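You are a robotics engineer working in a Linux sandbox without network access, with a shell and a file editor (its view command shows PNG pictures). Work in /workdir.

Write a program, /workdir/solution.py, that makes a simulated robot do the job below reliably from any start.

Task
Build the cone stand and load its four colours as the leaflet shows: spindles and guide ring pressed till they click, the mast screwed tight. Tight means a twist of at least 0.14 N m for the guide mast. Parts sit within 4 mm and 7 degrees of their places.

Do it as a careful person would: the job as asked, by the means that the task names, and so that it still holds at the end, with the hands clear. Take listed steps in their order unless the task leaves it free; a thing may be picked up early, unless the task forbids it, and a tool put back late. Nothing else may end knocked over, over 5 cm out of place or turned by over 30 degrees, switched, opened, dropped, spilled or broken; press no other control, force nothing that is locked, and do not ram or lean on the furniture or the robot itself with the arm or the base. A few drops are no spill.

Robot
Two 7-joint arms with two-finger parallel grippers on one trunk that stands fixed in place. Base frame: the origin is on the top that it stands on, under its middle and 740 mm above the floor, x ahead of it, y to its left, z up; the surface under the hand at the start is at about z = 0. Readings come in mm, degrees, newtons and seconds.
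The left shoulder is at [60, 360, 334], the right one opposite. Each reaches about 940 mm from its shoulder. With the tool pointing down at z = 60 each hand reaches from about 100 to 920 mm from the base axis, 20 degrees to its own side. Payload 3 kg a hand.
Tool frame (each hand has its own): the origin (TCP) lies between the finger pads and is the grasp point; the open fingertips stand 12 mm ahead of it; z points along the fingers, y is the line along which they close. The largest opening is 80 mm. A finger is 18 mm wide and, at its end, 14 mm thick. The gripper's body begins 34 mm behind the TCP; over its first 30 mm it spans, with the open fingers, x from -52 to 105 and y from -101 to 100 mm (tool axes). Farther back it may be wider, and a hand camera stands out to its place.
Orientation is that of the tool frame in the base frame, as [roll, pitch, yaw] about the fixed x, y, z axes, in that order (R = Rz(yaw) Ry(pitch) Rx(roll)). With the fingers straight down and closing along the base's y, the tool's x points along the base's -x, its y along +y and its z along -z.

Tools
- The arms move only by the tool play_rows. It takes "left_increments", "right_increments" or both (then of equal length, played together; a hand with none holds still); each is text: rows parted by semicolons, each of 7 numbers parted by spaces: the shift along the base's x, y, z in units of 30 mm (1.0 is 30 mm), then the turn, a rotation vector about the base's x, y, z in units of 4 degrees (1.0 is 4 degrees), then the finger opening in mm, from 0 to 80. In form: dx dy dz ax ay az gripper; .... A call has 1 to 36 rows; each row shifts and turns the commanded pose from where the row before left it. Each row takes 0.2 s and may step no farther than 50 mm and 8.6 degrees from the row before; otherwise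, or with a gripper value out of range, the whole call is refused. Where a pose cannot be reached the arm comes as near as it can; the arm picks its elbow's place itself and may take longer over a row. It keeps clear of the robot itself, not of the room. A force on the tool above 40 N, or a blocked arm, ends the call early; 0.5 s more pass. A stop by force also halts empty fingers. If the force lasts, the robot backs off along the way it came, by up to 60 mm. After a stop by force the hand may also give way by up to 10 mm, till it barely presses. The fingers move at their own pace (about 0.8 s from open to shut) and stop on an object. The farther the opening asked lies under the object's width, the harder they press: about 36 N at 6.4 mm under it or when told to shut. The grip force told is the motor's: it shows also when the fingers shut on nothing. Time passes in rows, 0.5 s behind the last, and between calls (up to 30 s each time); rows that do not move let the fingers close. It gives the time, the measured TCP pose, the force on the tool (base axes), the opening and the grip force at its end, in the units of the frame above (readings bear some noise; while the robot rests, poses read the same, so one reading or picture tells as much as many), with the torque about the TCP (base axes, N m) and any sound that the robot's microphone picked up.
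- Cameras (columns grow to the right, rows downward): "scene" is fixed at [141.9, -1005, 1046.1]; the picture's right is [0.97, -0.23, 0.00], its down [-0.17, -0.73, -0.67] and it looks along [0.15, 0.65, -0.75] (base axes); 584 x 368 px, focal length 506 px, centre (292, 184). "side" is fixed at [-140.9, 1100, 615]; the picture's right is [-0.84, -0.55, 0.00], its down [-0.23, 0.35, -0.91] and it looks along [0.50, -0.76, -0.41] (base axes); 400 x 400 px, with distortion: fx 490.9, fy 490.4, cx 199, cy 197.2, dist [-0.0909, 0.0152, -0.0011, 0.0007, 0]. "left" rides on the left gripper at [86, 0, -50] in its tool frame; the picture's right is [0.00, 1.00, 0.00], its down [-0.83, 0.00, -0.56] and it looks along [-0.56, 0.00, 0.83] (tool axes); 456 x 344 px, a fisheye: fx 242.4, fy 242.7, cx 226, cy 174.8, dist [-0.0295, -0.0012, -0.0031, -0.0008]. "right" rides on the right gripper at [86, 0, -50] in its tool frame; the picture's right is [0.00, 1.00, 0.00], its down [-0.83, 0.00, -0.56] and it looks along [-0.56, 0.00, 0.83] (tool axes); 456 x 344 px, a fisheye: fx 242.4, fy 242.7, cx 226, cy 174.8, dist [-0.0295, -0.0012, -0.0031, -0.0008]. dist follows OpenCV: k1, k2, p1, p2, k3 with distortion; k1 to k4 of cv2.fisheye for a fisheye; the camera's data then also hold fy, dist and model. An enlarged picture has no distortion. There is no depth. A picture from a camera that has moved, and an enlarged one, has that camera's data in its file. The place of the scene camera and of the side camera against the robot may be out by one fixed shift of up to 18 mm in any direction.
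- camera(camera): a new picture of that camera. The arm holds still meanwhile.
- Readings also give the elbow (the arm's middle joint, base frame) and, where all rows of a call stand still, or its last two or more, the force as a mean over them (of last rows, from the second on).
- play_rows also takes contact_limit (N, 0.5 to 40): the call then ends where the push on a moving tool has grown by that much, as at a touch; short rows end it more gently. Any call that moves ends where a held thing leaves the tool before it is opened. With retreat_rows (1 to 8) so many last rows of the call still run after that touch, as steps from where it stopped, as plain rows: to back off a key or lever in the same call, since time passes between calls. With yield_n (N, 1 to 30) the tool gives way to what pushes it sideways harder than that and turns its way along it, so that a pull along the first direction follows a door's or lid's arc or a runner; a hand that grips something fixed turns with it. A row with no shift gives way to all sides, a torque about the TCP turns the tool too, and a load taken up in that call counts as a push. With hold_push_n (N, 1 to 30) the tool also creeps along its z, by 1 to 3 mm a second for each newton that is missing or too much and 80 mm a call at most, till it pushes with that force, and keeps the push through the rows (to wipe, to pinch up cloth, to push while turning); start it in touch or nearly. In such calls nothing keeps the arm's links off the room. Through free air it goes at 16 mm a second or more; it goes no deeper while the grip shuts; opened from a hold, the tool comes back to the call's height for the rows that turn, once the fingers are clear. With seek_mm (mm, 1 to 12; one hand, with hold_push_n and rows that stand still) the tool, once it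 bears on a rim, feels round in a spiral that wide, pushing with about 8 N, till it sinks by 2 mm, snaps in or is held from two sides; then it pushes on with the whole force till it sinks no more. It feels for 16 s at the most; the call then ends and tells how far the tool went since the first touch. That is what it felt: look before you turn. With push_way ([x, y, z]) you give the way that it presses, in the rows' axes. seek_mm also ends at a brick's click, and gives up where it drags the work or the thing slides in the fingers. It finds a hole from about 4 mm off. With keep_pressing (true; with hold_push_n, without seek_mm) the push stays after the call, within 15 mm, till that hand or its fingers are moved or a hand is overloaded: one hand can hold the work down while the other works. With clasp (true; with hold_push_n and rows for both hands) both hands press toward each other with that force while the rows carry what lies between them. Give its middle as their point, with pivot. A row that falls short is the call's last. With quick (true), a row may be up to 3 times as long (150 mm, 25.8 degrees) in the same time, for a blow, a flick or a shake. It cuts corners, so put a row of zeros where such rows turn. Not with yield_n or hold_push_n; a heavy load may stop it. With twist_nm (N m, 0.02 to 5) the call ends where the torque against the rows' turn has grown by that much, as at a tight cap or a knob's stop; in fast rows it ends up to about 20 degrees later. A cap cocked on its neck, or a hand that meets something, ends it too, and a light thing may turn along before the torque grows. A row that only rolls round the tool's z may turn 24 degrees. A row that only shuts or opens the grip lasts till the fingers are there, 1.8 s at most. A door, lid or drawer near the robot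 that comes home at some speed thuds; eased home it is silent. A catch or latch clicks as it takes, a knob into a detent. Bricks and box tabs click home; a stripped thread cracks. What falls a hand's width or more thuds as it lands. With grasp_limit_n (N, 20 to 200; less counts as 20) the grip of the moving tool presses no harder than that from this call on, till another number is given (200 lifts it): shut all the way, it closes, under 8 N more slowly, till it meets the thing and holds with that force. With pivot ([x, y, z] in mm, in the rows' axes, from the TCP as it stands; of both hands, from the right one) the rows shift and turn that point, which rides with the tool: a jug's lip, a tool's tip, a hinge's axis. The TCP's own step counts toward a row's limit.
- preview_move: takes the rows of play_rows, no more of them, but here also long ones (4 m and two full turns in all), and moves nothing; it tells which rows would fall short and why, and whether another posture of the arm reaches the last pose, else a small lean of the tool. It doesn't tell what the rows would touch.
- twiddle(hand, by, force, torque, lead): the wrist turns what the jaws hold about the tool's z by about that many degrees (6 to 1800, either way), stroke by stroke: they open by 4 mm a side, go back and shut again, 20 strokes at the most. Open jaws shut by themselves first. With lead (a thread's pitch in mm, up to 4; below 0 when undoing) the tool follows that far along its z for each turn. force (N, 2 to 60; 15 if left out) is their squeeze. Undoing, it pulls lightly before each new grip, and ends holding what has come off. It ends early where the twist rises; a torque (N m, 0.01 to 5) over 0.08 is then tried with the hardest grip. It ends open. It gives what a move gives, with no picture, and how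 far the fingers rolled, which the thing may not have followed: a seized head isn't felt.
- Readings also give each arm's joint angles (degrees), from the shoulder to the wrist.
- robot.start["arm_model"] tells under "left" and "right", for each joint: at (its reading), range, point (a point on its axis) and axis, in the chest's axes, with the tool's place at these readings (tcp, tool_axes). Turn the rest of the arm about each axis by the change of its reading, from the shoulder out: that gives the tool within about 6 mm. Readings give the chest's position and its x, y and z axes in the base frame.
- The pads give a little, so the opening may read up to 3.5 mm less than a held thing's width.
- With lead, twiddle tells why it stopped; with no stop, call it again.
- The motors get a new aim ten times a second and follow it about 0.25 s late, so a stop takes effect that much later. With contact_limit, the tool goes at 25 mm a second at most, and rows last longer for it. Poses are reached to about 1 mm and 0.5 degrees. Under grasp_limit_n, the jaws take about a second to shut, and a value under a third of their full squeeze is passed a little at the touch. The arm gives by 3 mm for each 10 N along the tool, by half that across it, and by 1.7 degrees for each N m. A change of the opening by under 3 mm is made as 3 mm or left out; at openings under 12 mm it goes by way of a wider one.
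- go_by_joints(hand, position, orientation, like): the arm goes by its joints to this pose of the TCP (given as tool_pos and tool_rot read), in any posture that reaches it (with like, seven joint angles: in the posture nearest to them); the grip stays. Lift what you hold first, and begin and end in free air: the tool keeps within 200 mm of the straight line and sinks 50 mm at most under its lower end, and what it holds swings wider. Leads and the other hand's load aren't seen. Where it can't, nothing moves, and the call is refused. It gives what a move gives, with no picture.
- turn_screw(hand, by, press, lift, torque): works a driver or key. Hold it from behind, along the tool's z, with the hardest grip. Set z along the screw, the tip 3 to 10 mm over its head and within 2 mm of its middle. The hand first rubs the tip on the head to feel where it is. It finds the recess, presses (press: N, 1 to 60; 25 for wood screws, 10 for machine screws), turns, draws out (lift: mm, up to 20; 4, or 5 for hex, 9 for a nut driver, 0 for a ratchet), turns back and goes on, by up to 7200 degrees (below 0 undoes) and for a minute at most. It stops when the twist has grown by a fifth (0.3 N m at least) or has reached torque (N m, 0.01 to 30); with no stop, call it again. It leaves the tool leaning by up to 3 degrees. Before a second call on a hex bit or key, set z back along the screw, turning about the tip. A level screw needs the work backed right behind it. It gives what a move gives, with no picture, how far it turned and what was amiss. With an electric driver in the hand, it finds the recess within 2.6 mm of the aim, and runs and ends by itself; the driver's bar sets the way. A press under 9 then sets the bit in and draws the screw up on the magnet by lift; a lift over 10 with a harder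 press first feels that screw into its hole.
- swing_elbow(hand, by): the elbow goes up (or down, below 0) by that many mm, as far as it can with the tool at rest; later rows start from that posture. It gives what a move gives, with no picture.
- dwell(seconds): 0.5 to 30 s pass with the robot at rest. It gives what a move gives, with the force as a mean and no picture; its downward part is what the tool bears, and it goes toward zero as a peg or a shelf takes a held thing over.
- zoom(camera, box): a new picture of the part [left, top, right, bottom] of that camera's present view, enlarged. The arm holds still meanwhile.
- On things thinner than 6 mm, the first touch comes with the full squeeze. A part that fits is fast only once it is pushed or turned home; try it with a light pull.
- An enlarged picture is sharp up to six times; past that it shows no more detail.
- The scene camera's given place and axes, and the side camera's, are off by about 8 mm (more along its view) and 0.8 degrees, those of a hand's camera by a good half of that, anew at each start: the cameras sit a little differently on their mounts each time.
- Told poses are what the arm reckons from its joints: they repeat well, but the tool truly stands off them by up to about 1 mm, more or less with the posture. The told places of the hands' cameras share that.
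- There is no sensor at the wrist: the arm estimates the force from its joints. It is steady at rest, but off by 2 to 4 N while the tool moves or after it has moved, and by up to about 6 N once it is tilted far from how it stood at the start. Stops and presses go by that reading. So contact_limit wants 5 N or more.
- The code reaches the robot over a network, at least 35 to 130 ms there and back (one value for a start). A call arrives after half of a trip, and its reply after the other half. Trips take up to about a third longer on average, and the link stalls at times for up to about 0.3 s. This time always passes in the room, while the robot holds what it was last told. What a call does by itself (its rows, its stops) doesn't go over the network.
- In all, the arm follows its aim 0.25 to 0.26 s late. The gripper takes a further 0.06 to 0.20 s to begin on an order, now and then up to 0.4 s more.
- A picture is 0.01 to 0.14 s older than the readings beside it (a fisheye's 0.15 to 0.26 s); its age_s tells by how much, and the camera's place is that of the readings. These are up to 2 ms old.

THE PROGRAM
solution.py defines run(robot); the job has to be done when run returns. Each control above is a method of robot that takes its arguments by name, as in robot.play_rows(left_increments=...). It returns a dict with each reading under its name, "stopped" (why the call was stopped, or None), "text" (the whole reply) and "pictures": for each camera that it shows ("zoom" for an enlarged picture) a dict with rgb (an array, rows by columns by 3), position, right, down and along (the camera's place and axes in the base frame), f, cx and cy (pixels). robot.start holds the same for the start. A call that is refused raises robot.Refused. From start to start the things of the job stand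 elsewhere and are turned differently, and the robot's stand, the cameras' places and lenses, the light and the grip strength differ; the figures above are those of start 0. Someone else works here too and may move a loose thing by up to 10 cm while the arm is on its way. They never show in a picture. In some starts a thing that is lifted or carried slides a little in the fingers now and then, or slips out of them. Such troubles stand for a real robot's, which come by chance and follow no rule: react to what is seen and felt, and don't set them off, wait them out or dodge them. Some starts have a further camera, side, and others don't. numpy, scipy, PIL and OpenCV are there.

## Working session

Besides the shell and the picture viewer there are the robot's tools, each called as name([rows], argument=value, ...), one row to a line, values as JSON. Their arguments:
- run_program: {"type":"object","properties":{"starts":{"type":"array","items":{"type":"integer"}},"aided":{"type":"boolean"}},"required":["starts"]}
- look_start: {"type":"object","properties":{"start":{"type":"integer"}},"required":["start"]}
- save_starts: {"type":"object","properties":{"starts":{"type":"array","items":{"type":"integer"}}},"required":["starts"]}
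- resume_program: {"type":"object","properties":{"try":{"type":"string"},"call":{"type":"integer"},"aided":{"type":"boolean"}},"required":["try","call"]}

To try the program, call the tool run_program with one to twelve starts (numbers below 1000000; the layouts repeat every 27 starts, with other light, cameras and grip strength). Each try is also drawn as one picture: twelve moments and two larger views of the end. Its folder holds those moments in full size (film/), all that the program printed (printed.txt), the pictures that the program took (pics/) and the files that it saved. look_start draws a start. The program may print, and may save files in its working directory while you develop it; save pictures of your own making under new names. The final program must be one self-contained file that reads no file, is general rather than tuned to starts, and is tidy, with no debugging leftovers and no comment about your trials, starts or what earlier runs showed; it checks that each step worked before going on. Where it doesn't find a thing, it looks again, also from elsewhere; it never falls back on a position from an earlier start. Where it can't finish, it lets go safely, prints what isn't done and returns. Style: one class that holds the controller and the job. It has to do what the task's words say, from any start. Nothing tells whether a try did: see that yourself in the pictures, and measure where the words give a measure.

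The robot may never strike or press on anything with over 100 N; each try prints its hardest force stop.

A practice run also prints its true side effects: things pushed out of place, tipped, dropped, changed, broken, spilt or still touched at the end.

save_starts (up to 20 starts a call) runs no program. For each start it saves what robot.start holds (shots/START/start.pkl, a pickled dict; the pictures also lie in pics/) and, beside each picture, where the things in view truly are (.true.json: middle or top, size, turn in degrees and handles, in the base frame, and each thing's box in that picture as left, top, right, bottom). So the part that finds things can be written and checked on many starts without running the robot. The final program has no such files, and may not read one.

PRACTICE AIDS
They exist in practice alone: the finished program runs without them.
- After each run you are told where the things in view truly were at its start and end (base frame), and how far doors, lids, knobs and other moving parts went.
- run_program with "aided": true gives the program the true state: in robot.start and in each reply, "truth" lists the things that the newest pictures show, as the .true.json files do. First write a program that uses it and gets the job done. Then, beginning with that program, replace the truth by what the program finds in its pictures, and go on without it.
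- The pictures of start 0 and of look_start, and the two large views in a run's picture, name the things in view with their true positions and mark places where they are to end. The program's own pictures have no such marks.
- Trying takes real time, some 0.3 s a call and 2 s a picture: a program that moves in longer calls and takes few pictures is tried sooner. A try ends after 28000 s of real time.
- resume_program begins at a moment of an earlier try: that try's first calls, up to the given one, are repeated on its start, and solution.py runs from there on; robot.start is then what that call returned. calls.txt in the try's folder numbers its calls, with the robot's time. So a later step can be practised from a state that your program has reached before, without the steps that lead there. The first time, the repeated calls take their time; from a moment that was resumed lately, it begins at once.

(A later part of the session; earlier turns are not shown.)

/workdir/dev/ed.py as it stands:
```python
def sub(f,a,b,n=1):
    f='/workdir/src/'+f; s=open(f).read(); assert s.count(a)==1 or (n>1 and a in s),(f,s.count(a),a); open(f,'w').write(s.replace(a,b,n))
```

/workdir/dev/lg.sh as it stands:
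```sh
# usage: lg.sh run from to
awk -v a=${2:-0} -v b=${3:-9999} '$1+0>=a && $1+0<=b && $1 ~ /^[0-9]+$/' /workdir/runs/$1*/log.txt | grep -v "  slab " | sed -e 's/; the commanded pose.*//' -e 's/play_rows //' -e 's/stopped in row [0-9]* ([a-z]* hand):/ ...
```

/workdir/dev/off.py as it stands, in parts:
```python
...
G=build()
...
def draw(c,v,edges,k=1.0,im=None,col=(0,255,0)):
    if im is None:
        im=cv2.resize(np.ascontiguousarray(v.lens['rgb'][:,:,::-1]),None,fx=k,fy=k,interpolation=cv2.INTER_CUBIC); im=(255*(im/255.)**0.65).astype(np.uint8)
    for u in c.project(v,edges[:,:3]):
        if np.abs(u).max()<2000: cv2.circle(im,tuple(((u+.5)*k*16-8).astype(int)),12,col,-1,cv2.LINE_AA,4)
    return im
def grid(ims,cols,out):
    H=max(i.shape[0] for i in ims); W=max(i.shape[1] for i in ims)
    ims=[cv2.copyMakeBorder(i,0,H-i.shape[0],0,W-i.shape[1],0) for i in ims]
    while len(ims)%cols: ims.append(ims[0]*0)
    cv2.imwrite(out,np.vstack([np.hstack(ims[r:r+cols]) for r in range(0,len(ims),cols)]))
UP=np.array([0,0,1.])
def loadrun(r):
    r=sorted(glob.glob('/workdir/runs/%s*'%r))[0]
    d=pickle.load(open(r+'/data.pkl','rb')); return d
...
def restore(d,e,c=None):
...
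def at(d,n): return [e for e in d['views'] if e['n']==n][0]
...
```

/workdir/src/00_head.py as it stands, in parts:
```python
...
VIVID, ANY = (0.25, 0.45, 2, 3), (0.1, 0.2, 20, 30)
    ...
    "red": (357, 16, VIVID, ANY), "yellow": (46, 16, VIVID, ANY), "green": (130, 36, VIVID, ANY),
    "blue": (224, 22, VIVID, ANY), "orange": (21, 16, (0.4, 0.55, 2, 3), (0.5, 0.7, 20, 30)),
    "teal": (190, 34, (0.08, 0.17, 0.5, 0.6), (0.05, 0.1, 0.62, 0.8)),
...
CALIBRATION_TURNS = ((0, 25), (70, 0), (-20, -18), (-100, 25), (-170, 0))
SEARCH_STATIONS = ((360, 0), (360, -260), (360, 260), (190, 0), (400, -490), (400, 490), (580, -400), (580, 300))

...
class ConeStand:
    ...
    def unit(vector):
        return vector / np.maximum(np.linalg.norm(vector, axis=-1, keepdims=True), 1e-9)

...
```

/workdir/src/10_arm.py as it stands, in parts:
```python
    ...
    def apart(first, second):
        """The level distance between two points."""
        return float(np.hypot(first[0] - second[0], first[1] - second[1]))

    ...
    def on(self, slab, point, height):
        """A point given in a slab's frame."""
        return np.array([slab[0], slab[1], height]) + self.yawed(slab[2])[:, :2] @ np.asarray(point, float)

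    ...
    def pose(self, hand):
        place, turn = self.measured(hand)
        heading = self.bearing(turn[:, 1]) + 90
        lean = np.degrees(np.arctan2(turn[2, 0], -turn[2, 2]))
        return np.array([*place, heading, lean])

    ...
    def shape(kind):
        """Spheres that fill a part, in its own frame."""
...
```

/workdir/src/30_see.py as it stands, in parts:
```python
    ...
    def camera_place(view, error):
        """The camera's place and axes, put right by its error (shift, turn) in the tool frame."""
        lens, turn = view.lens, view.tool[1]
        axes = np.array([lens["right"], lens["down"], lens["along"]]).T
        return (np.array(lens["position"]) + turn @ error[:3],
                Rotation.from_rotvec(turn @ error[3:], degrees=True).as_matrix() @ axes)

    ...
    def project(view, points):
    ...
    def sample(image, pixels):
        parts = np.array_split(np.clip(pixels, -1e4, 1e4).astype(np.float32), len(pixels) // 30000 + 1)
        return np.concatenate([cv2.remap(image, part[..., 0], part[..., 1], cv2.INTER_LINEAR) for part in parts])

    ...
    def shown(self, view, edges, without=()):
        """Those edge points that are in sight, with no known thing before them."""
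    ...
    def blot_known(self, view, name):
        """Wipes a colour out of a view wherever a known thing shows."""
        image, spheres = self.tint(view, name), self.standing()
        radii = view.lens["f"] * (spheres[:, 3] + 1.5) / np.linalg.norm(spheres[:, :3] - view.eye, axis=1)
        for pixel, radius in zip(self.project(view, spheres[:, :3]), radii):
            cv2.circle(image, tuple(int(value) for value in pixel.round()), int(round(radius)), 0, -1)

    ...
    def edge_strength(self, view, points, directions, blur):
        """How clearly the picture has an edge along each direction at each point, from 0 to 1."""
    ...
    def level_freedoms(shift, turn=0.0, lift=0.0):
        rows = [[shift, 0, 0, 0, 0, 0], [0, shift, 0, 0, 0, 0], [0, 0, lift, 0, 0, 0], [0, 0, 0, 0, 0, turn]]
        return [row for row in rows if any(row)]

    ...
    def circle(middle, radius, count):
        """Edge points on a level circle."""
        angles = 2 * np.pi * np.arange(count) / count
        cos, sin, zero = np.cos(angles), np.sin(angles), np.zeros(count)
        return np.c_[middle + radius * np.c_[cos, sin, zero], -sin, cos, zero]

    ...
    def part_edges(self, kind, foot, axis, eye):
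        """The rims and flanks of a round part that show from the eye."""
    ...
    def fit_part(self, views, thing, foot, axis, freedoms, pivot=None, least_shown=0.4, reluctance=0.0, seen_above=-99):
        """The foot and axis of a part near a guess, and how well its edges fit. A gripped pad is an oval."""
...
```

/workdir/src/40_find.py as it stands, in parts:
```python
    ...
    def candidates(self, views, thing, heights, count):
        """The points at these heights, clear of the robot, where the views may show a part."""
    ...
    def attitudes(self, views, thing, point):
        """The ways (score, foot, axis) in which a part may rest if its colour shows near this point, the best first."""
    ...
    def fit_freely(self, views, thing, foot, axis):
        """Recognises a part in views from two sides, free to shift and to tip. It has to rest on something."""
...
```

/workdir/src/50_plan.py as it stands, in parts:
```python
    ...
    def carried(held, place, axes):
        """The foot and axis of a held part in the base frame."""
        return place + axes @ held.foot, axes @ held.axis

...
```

View /tmp/a.png

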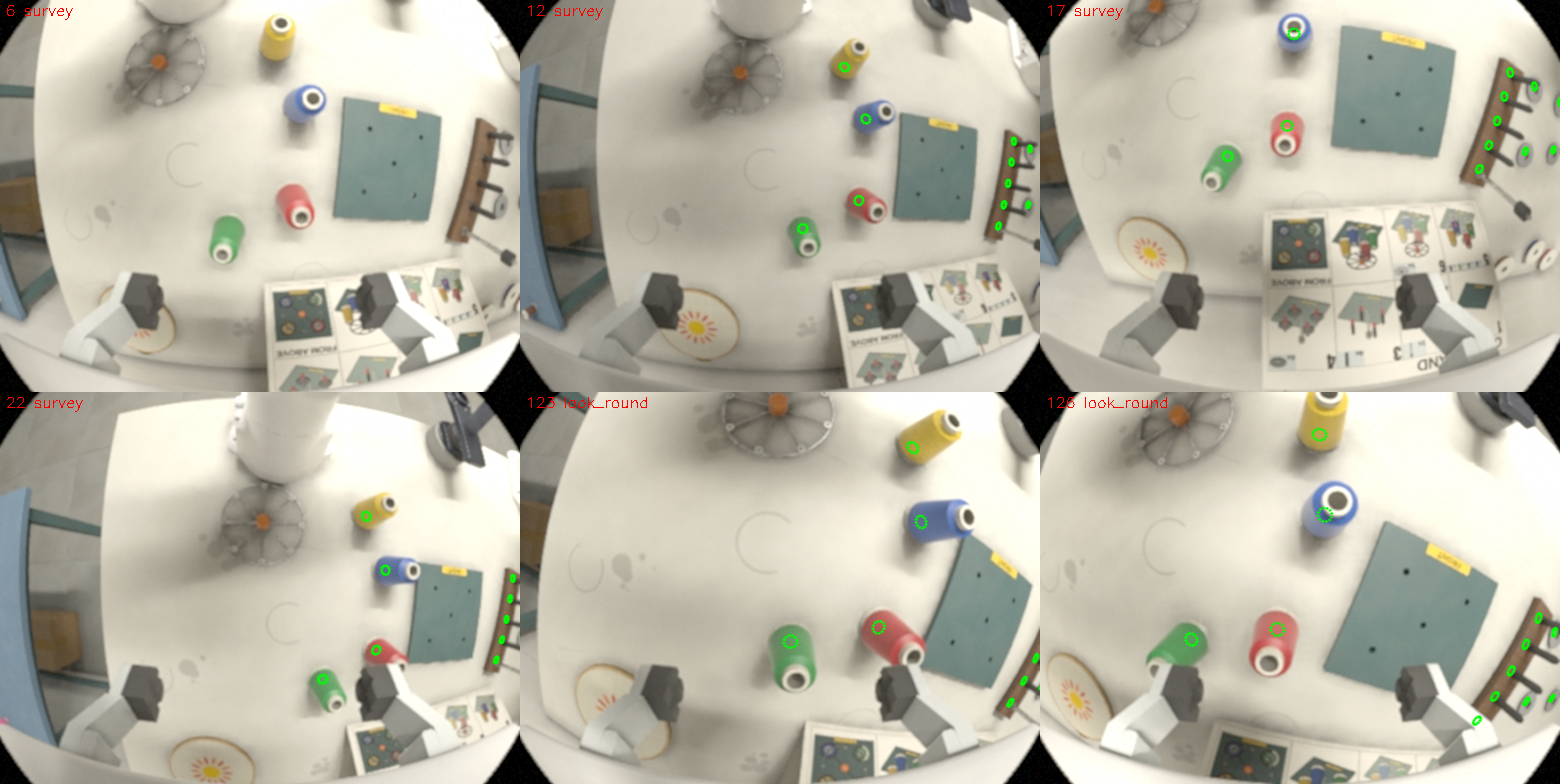

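```bash
cd /workdir && cat > dev/t32.py <<'EOF'
import sys; sys.path.insert(0,'/workdir/dev')
from off import *
import os
rows=[]
for r in sorted(glob.glob('runs/027_*')+glob.glob('runs/029_*')+glob.glob('runs/03[01]_*')):
    d=loadrun(os.path.basename(r))
    foot=next((e['snap']['things'][-1].foot for e in d['views'] if e['tag']=='look_closely' and e['snap']['things'][-1].foot is not None),None)
    if 'start117' in r: foot=np.array([202.,-391,0])
    if foot is None: continue
    errs={e['hand']:e['snap']['err'] for e in d['views']}
    e=[e for e in d['views'] if e['tag']=='survey' and e['hand']=='right'][0]
    c,v=restore(d,e); v.eye,v.axes=c.camera_place(v,errs['right'])
    pts=c.circle(foot+24*UP,5,8)[:,:3]
    hsv=np.median(c.sample(v.hsv,c.project(v,pts)[None])[0],axis=0)
    blk=next(e['snap']['slabs']['block'] for e in d['views'] if e['tag']=='look_closely') if 'start117' not in r else np.array([383.2,193.7,168])
    e=[e for e in d['views'] if e['tag']=='survey' and e['hand']=='left'][0]
    c,v=restore(d,e); v.eye,v.axes=c.camera_place(v,errs['left'])
    b=np.median(c.sample(v.hsv,c.project(v,np.array([c.on(blk,(x,y),20) for x in range(-110,111,20) for y in (-22,22)]))[None])[0],axis=0)
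    print(r[5:],foot[:2].round(),hsv,b)
EOF
python dev/t32.py
```

```text
027_start41 [ 470. -399.] [22.95  0.75  1.03] [21.41  0.31  0.41]
027_start43 [ 288. -453.] [23.74  0.8   0.68] [19.99  0.32  0.38]
027_start45 [ 331. -394.] [22.86  0.77  1.04] [21.22  0.3   0.42]
027_start51 [ 270. -373.] [22.01  0.72  1.07] [20.31  0.32  0.42]
027_start52 [ 324. -419.] [22.28  0.75  1.06] [20.74  0.36  0.4 ]
027_start53 [ 405. -447.] [23.68  0.77  0.99] [22.95  0.38  0.39]
029_start55 [ 274. -392.] [22.05  0.71  1.07] [22.53  0.33  0.4 ]
029_start56 [ 448. -419.] [22.01  0.75  0.99] [22.24  0.35  0.41]
029_start57 [ 369. -413.] [23.76  0.81  0.81] [22.3   0.35  0.43]
029_start58 [ 279. -419.] [21.8   0.74  1.03] [21.65  0.33  0.4 ]
029_start59 [ 324. -438.] [23.96  0.83  0.83] [23.42  0.37  0.4 ]
029_start60 [ 226. -410.] [18.92  0.59  1.07] [22.46  0.36  0.39]
029_start61 [ 223. -438.] [18.77  0.57  1.13] [21.8   0.35  0.39]
029_start63 [ 206. -389.] [19.29  0.59  0.99] [23.53  0.4   0.39]
029_start80 [ 404. -446.] [23.1   0.77  1.01] [23.04  0.36  0.38]
029_start81 [ 270. -438.] [20.9   0.67  1.03] [22.88  0.37  0.41]
030_start100 [ 394. -449.] [23.66  0.75  1.05] [21.57  0.34  0.4 ]
030_start101 [ 449. -411.] [23.9   0.79  0.99] [22.81  0.31  0.4 ]
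030_start102 [ 349. -443.] [23.15  0.76  1.04] [22.79  0.36  0.41]
030_start103 [ 356. -447.] [22.97  0.76  1.  ] [20.38  0.28  0.44]
030_start104 [ 224. -398.] [19.46  0.59  1.13] [22.08  0.35  0.37]
030_start105 [ 271. -372.] [21.82  0.7   1.1 ] [21.    0.3   0.42]
030_start106 [ 324. -418.] [23.28  0.81  0.8 ] [20.24  0.3   0.39]
030_start107 [ 406. -447.] [23.79  0.79  0.99] [23.31  0.39  0.4 ]
030_start108 [ 270. -436.] [21.26  0.68  1.01] [22.43  0.35  0.42]
030_start109 [ 271. -393.] [21.62  0.69  1.05] [22.7   0.34  0.42]
030_start110 [ 444. -418.] [23.47  0.83  0.76] [22.26  0.34  0.41]
030_start111 [ 370. -411.] [23.27  0.78  1.  ] [22.27  0.35  0.42]
031_start103 [ 356. -447.] [22.67  0.76  1.02] [20.64  0.28  0.44]
031_start112 [ 278. -422.] [21.75  0.71  1.08] [22.17  0.35  0.38]
031_start113 [ 325. -437.] [24.57  0.86  0.86] [25.05  0.41  0.4 ]
031_start114 [ 227. -411.] [24.06  0.83  0.75] [21.26  0.31  0.44]
031_start115 [ 223. -436.] [24.31  0.83  0.67] [22.27  0.36  0.45]
031_start116 [ 242. -304.] [21.78  0.74  0.98] [22.02  0.39  0.39]
031_start117 [ 202. -391.] [23.33  0.78  0.5 ] [23.34  0.39  0.39]
031_start118 [ 267. -436.] [20.68  0.63  1.04] [21.97  0.34  0.39]
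031_start119 [ 393. -434.] [23.05  0.79  0.98] [22.13  0.34  0.4 ]
031_start58 [ 278. -421.] [21.6   0.73  1.  ] [21.53  0.34  0.41]
```

```bash
cd /workdir && cat > /tmp/e5.py <<'EOF'
import sys,re; sys.path.insert(0,'dev')
from ed import sub
sub('00_head.py', '''(0.4, 0.55, 2, 3), (0.5, 0.7, 20, 30))''','''(0.4, 0.55, 2, 3), ANY)''')
sub('00_head.py', '''SEARCH_STATIONS = ((360, 0), (360, -260), (360, 260), (190, 0), (400, -490), (400, 490), (580, -400), (580, 300))''',
'''SEARCH_STATIONS = ((360, 0), (360, -260), (360, 260), (190, 0), (290, -410), (290, 410), (400, -520), (400, 520),
                   (580, -400), (580, 300))''')
EOF
python /tmp/e5.py; grep -h -B2 -A3 "touched off" runs/031_*/log.txt | grep -v -E "slab|TOUCH|stopped|^--" | cut -c1-110 | sed -e 's/  */ /g' | paste - - - - | cut -c1-260; grep -n "tip is not" runs/031_*/log.txt
```

```text
250 hold spindle [-31.5 1.3 51.9] 32.0 0.68 w 13.1 40.0	254 touched off [-31. 1.3 51.1]	256 TROUBLE sight_pin the spindle's tip is not clear fit 0.46	259 hold spindle [-31. 1.3 53.6] 30.9 0.76 w 13.1 40.4
259 to plate [-50. -50.] 0.0 [-8.1 30.9]	263 hold spindle [-32.7 1.3 54.9] 31.3 0.76 w 13.1 39.7	267 touched off [-30.6 1.3 51.3]	269 TROUBLE sight_pin the spindle's tip is not clear fit 0.50
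272 hold spindle [-32.8 1.1 55.3] 31.1 0.78 w 13.1 40.1	272 to plate [-50. -50.] 0.0 [111.7 31.1]	277 hold spindle [-31.8 0.9 52.3] 31.8 0.64 w 13.1 40.1	281 touched off [-31. 0.9 51. ]
283 pin hole [ 1. -0.2 0. ] tip 0.52 [-32.7 1.6 50.1]	232 hold spindle [-39.1 0.2 46.7] 41.9 0.69 w 13.0 34.2	236 touched off [-37.8 0.2 45.2]	238 TROUBLE sight_pin the spindle's tip is not clear fit 0.49
241 hold spindle [-38.8 0.2 47.3] 41.2 0.75 w 13.0 34.6	241 to plate [-50. -50.] 0.0 [-19.3 41.2]	245 hold spindle [-37.1 -0.8 45.4] 41.3 0.64 w 13.0 34.0	249 touched off [-37.2 -0.8 45.5]
251 pin hole [-0.5 0. 0. ] tip 0.52 [-37.4 -0.9 45. ]	255 set down [302.9 -22.2 7.9]	256 ! play_rows left t=561 [300.3 -22.5 63.2] F [-0.7, 3.4, 22.6] T [0.19, 0.17, 0.08] w 13.0 34.0 heard: s	391 hold spindle [-30. -0.5 48.9] 33.1 0.70 w 13.1 31.2
395 touched off [-31.2 -0.5 50.7]	397 pin hole [-1. 0.3 0. ] tip 0.51 [-31.1 -0.2 50.9]	401 set down [306.2 -13.9 7.6]	402 ! play_rows left t=915 [306.8 -15.9 64.1] F [0.7, 9.2, 22.4] T [-0.08, -0.02, 0.28] w 13.1 30.7 heard: 
229 hold spindle [-22.1 -0.4 56. ] 21.8 0.84 w 13.3 30.9	233 touched off [-22. -0.4 55.7]	235 pin hole [ 0.6 -0.7 0. ] tip 0.82 [-21.5 -0.4 55.7]	191 hold spindle [-22.1 -0.2 54.4] 22.6 0.92 w 13.2 34.2
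195 touched off [-22.4 -0.2 55. ]	197 pin hole [-0. -0.4 0. ] tip 0.84 [-22.4 0.2 55.1]	201 set down [262.8 46.9 6.5]	202 ! play_rows right t=435 [262.4 47.3 63.9] F [-3.0, -5.0, 22.4] T [-0.1, -0.43, -0.05] w 13.2 33.9 hear
231 hold spindle [-22.6 0.4 55.1] 22.2 0.87 w 13.2 33.9	235 touched off [-22.8 0.4 55.6]	237 pin hole [ 0. -0.4 0. ] tip 0.82 [-22.6 0.1 55.6]	241 set down [269.4 -52.3 7.6]
242 ! play_rows right t=491 [268.7 -52.5 64.3] F [-2.9, -4.0, 21.1] T [-0.08, -0.46, -0.03] w 13.2 33.8 hea	217 hold spindle [-21. -0.5 55.9] 21.4 0.84 w 13.2 32.1	221 touched off [-20.8 -0.5 55.5]	223 pin hole [ 0.4 -0.2 0. ] tip 0.85 [-19.6 -0.5 55.8]
227 set down [273.6 -28.4 6.7]	228 ! play_rows right t=489 [270.8 -28.4 63.7] F [-0.5, -5.7, 18.8] T [-0.17, -0.01, 0.03] w 13.2 31.5 hear	230 hold spindle [-40. -0.4 47.3] 41.4 0.64 w 12.9 35.9	234 touched off [-38.1 -0.4 45.1]
236 pin hole [-0.4 -0.2 0. ] tip 0.50 [-37.9 0.2 45. ]	241 set down [303.4 -24.2 7.1]	242 ! play_rows left t=511 [303.1 -26.2 63.3] F [-4.3, 4.5, 21.6] T [0.25, 0.05, -0.07] w 12.9 35.7 heard: 	
runs/031_start103/log.txt:87:256 TROUBLE sight_pin the spindle's tip is not clear fit 0.46
runs/031_start103/log.txt:94:269 TROUBLE sight_pin the spindle's tip is not clear fit 0.50
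runs/031_start112/log.txt:81:238 TROUBLE sight_pin the spindle's tip is not clear fit 0.49
```

```bash
cd /workdir && cat > dev/t33.py <<'EOF'
import sys; sys.path.insert(0,'/workdir/dev')
from off import *
ims=[]
for run,n in (('031_start103',256),('031_start103',283),('031_start112',238),('031_start114',397),('031_start58',236),('031_start119',223)):
    d=loadrun(run); e=min((e for e in d['views'] if e['tag']=='sight_pin'),key=lambda e:abs(e['n']-n)); c,v=restore(d,e)
    held=c.arms[v.hand].held; foot,axis=c.carried(held,*v.tool)
    f,a,s=c.fit_part([v],held.thing,foot,axis,c.level_freedoms(3),least_shown=0.15)
    ed=c.part_edges('spindle',f,a,v.eye); sh=c.shown(v,ed,[held.thing])
    st=c.edge_strength(v,sh[None,:,:3],sh[:,3:],1.2)[0]
    print(run,n,f-foot,'%.2f'%s,len(ed),len(sh),st.mean())
    im=draw(c,v,sh[st>0.4],520/v.lens['rgb'].shape[1]); im=draw(c,v,sh[st<=0.4],520/v.lens['rgb'].shape[1],im,(0,0,255)); ims.append(im)
grid(ims,3,'/tmp/a.png')
EOF
python dev/t33.py
```

```text
031_start103 256 [ 0.13 -1.87  0.  ] 0.46 78 35 0.45786141307146905
031_start103 283 [ 1.35 -1.41  0.  ] 0.52 78 35 0.5196805891736634
031_start112 238 [-0.22  0.63  0.  ] 0.49 78 35 0.49983806022546684
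031_start114 397 [ 0.46 -0.54  0.  ] 0.51 78 36 0.5156615142358176
031_start58 236 [ 0.58 -0.22  0.  ] 0.48 77 43 0.4787648506071483
031_start119 223 [ 1.13 -0.27  0.  ] 0.85 76 29 0.8478149633801341
```

View /tmp/a.png

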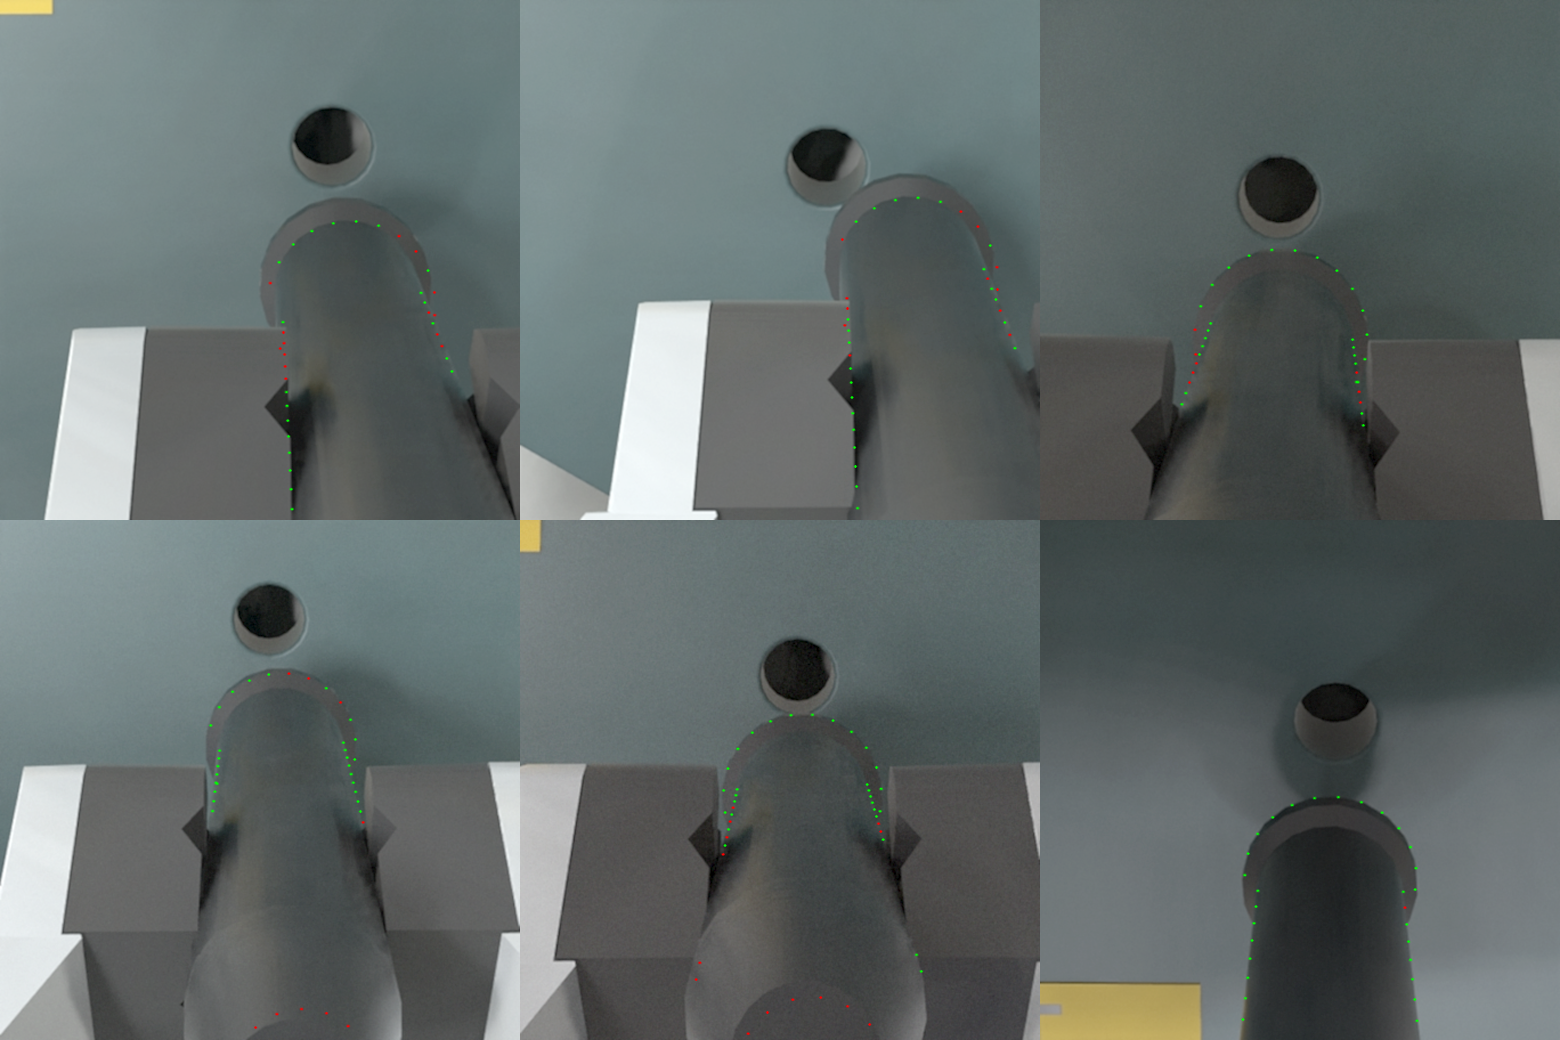

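```bash
cd /workdir && cat > dev/t34.py <<'EOF'
import sys,os; sys.path.insert(0,'/workdir/dev')
from off import *
P=G['PARTS']['spindle']; variants={'old':[(8.5,10),(4,84)],'new':[(8.5,10),(7,13),(4,84)]}
res={}
for r in sorted(glob.glob('runs/031_*')+glob.glob('runs/030_start10[0-6]')):
    d=loadrun(os.path.basename(r))
    for e in d['views']:
        if e['tag'] not in ('sight_pin','check_hold','look_closely','check_seat'): continue
        held=e['snap']['held']
        if e['tag'] in('sight_pin','check_hold'):
            if not held or held.thing.kind!='spindle': continue
        c,v=restore(d,e); held=c.arms[v.hand].held
        lean=c.pose(v.hand)[4]
        for k,rims in variants.items():
            P['rims']=rims
            if held:
                foot,axis=c.carried(held,*v.tool)
                f,a,s=c.fit_part([v],held.thing,foot,axis,c.level_freedoms(3),least_shown=0.15)
            else:
                t=min((t for t in c.things if t.foot is not None),key=lambda t:c.apart(t.foot,v.tool[0]))
                if t.kind!='spindle' or any(o.kind in('pad','cone') and o.place is not None for o in c.things): continue
                foot=t.foot; f,a,s=c.fit_part([v],t,foot,t.axis,c.level_freedoms(4))
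            res.setdefault((e['tag'],lean>27,k),[]).append((s,np.linalg.norm(f-foot)))
for k in sorted(res):
    a=np.array(res[k]); print(k,len(a),'score min %.2f med %.2f'%(a[:,0].min(),np.median(a[:,0])),'move med %.2f max %.2f'%(np.median(a[:,1]),a[:,1].max()))
EOF
python dev/t34.py; W=170 sh dev/lg.sh 031_start114 88 300 | grep -v refound | head -70
```

```text
('check_hold', np.False_, 'new') 112 score min 0.60 med 0.78 move med 0.74 max 2.72
('check_hold', np.False_, 'old') 112 score min 0.64 med 0.83 move med 0.89 max 2.96
('check_hold', np.True_, 'new') 29 score min 0.56 med 0.70 move med 0.72 max 3.11
('check_hold', np.True_, 'old') 29 score min 0.60 med 0.70 move med 0.83 max 2.71
('check_seat', np.False_, 'new') 55 score min 0.75 med 0.81 move med 0.48 max 2.45
('check_seat', np.False_, 'old') 55 score min 0.76 med 0.82 move med 0.57 max 2.79
('check_seat', np.True_, 'new') 9 score min 0.24 med 0.66 move med 0.46 max 2.88
('check_seat', np.True_, 'old') 9 score min 0.27 med 0.67 move med 0.49 max 4.32
('look_closely', np.False_, 'new') 56 score min 0.68 med 0.74 move med 0.84 max 1.74
('look_closely', np.False_, 'old') 56 score min 0.68 med 0.74 move med 0.83 max 1.70
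('look_closely', np.True_, 'new') 12 score min 0.69 med 0.75 move med 0.79 max 3.92
('look_closely', np.True_, 'old') 12 score min 0.70 med 0.77 move med 0.78 max 3.87
('sight_pin', np.False_, 'new') 56 score min 0.47 med 0.75 move med 0.41 max 1.49
('sight_pin', np.False_, 'old') 56 score min 0.64 med 0.80 move med 0.36 max 1.57
('sight_pin', np.True_, 'new') 12 score min 0.45 med 0.52 move med 0.55 max 1.72
('sight_pin', np.True_, 'old') 12 score min 0.46 med 0.51 move med 0.62 max 1.96
 89 hold mast [ 1.2 0.4 150.7] -0.2 0.74 w 23.4 30.5
 89 to plate [0. 0.] 0.0 [233.9 -0.2]
 90 ! right t=171 [369.4 48.3 199.7] F [1.1, 2.0, -0.9] T [-0.26, 0.09, 0.07] w 0.0 24.6 the held thing left the tool
 91 TROUBLE lose the guide mast slipped out of the right hand fit 0.74
107 FOUND guide mast [386.7 103.7 33.8] [-0.37, -0.92, -0.15] None 0.64 
107 GRIP guide mast [386.7 103.7 33.8] [-0.37, -0.92, -0.15] left 68 42 85 c46 t=191
120 close [387.4 100.3 33.8] 0.67 
122 ! left t=242 [352. 21.2 40.5] F [2.9, 2.6, 1.8] T [-0.28, 0.33, 0.1] w 46.1 0.1 TOUCH
122 TROUBLE grasp the left hand met something on its way down to the guide mast fit 0.67
123 GRIP guide mast [387.4 100.3 33.8] [-0.41, -0.9, -0.15] left 65 42 85 c83 t=246
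127 close [387.3 100.3 33.8] 0.67 
129 ! left t=260 [350.6 21.8 39.7] F [2.4, 3.6, 2.6] T [-0.34, 0.23, -0.01] w 46.1 0.1 TOUCH
129 TROUBLE grasp the left hand met something on its way down to the guide mast fit 0.67
130 GRIP guide mast [387.3 100.3 33.8] [-0.42, -0.9, -0.15] right 35 42 85 c93 t=264
144 close [386.9 101.5 33.8] 0.61 
149 TROUBLE grasp the fingers missed the guide mast fit 0.61
150 GRIP guide mast [386.9 101.5 33.8] [-0.42, -0.9, -0.15] left 95 42 85 c100 t=322
164 close [398.4 94.7 33.8] 0.61 
169 TROUBLE grasp the fingers missed the guide mast fit 0.61
170 GRIP guide mast [398.4 94.7 33.8] [-0.55, -0.82, -0.15] right 26 42 85 c125 t=377
184 close [382.5 103.8 33.8] 0.49 
188 picked 14.7 30.8
189 ! right t=427 [347.1 25.8 77.2] F [1.2, -0.3, -2.3] T [0.4, -0.04, -0.05] w 0.0 21.6 heard: thud | the held thing left the tool
190 TROUBLE lose the guide mast slipped out of the right hand fit 0.49
209 FOUND guide mast [465. 32.6 22.8] [-0.76, -0.65, 0.03] None 0.68 
209 GRIP guide mast [465. 32.6 22.8] [-0.76, -0.65, 0.03] left 40 42 148 c26 t=456
224 close [464.1 33.1 22.8] 0.76 
228 picked 23.4 31.1
231 hold mast [105.8 -0.1 105.3] -47.7 0.75 w 23.4 30.7
231 to plate [0. 0.] 0.0 [ 39. -47.7]
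237 hold mast [107.2 -0.2 106.3] -47.2 0.74 w 23.4 31.3
238 pin hole [0. 0. 0.] tip 0.74 [107.2 -0.2 106.3]
241 ! left t=533 [366.3 34.2 160.9] F [1.8, -2.3, -4.8] T [-0.43, 0.14, -0.1] w 23.4 30.9 TOUCH
242 ! left t=534 [366.3 34.2 160.9] F [1.3, -1.3, -2.4] T [-0.43, 0.15, -0.1] w 23.4 31.1 TOUCH
242 set down [361.8 30.8 10. ]
244 GRIP guide mast [363.2 32.8 4. ] right 204 0 148 c37 t=537
255 close [366.2 32.8 4. ] 0.57 
259 picked 23.4 30.8
260 ! twiddle right t=607 [361.6 30.7 154.4] F [1.7, -0.1, -0.3] T [0.06, 0.14, 0.24] w 37.8 0.0 fingers rolled: 360.0
262 ! twiddle right t=670 [361.9 31. 153.5] F [0.9, 0.7, -1.6] T [-0.22, 0.13, 0.18] w 37.8 0.2 fingers rolled: 970.0
264 ! twiddle right t=704 [361.8 30.5 157.5] F [1.4, -0.8, 0.1] T [0.06, 0.23, 0.16] w 37.4 0.1 fingers rolled: 149.0 | stopped: the twist at the wrist rose to the torque
268 seat fit [-0.1 -0. 1. ] 0.75 
268 GRIP spindle [369.8 193.6 10. ] right 221 12 56 c0 t=708
275 close [370.9 194.7 10. ] 0.77 
279 picked 13.4 30.7
282 hold spindle [-12. 0.5 59.4] 11.1 0.87 w 13.4 31.0
282 to plate [50. 50.] 0.0 [173.9 11.1]
286 hold spindle [-11. 0.6 59.8] 10.5 0.82 w 13.4 30.5
287 pin hole [-0.4 1. 0. ] tip 0.73 [-11.3 0.5 59.8]
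291 set down [417. 75.5 6.9]
292 ! right t=741 [418.1 75.3 64.9] F [-0.8, -4.6, 21.5] T [-0.25, 0.22, -0.01] w 13.4 31.0 heard: snap
292 pressed [417.9 76.1 4.1]
294 off pose right [-1.7 -0.2 -9.5 0.5 -0.1] [-0.7, -0.1, -1.1] [ 53.7 22.9 -5. 119.3 15. 45.5 43.5]
297 seat fit [0.2 1.2 0.3] 0.79 
297 GRIP spindle [320.8 197.6 10. ] right 311 -12 56 c2 t=747
```

```bash
cd /workdir && cat > dev/t35.py <<'EOF'
import sys; sys.path.insert(0,'/workdir/dev')
from off import *
d=loadrun('031_start114'); es=[e for e in d['views'] if e['n']<=107][-2:]
c,v0=restore(d,es[0]); c,v1=restore(d,es[1],c); t=c.things[0]
ims=[]; f,a=np.array([386.7,103.7,33.8]),c.unit(np.array([-0.37,-0.92,-0.15]))
for v in (v0,v1): ims.append(draw(c,v,c.part_edges('mast',f,a,v.eye),520/v.lens['rgb'].shape[1]))
for n in (120,144,164,184):
    c2,v=restore(d,at(d,n)); ims.append(draw(c2,v,c2.part_edges('mast',f,a,v.eye),520/v.lens['rgb'].shape[1]))
grid(ims,3,'/tmp/a.png')
e0=[e for e in d['views'] if e['n']<=107][-4:-2]
c3,w0=restore(d,e0[0]); c3,w1=restore(d,e0[1],c3)
for w in (w0,w1): c3.blot_known(w,'black')
spots=c3.candidates([w0,w1],c3.things[0],G['FALLEN_HEIGHTS'],8)[:3]; print(spots)
for s,f,a in c.attitudes([v0,v1],t,spots[0])[:8]: print('%.2f'%s,f,a,c.fit_freely([v0,v1],t,f,a))
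EOF
python dev/t35.py
```

```text
[array([328., -34.,  32.]), array([390.,  90.,  24.]), array([310., -44.,   8.])]
1.44 [388.72 101.45  30.99] [-0.41 -0.91 -0.09] (array([387.73, 103.05,  33.59]), array([-0.39, -0.91, -0.12]), np.float64(0.6361122455418279))
1.38 [393.94  96.94  22.4 ] [-0.41 -0.91  0.02] (array([386.7 , 103.66,  33.76]), array([-0.37, -0.92, -0.15]), np.float64(0.6479460840973391))
1.38 [383.77 100.65  48.98] [-0.37 -0.9  -0.21] (array([386.45, 102.68,  35.34]), array([-0.38, -0.92, -0.12]), np.float64(0.6365733888030133))
1.35 [398.91  96.4   30.99] [-0.48 -0.88 -0.09] (array([386.5 , 102.71,  35.17]), array([-0.38, -0.92, -0.12]), np.float64(0.6398453169460617))
1.33 [378.17 105.7   30.99] [-0.34 -0.94 -0.09] (array([387.36, 103.03,  34.78]), array([-0.39, -0.91, -0.12]), np.float64(0.6362002531327798))
1.31 [394.17  96.88  22.4 ] [-0.48 -0.88  0.02] (array([387.41, 103.82,  33.34]), array([-0.37, -0.91, -0.15]), np.float64(0.6442657473708038))
1.31 [393.65  95.92  13.84] [-0.47 -0.87  0.12] (array([391.78, 100.19,  16.96]), array([-0.39, -0.92,  0.06]), np.float64(0.6042567703896394))
1.30 [393.5   95.95   6.84] [-0.41 -0.91  0.12] (array([396.11,  98.56,  19.5 ]), array([-0.42, -0.91,  0.03]), np.float64(0.612800360811931))
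```

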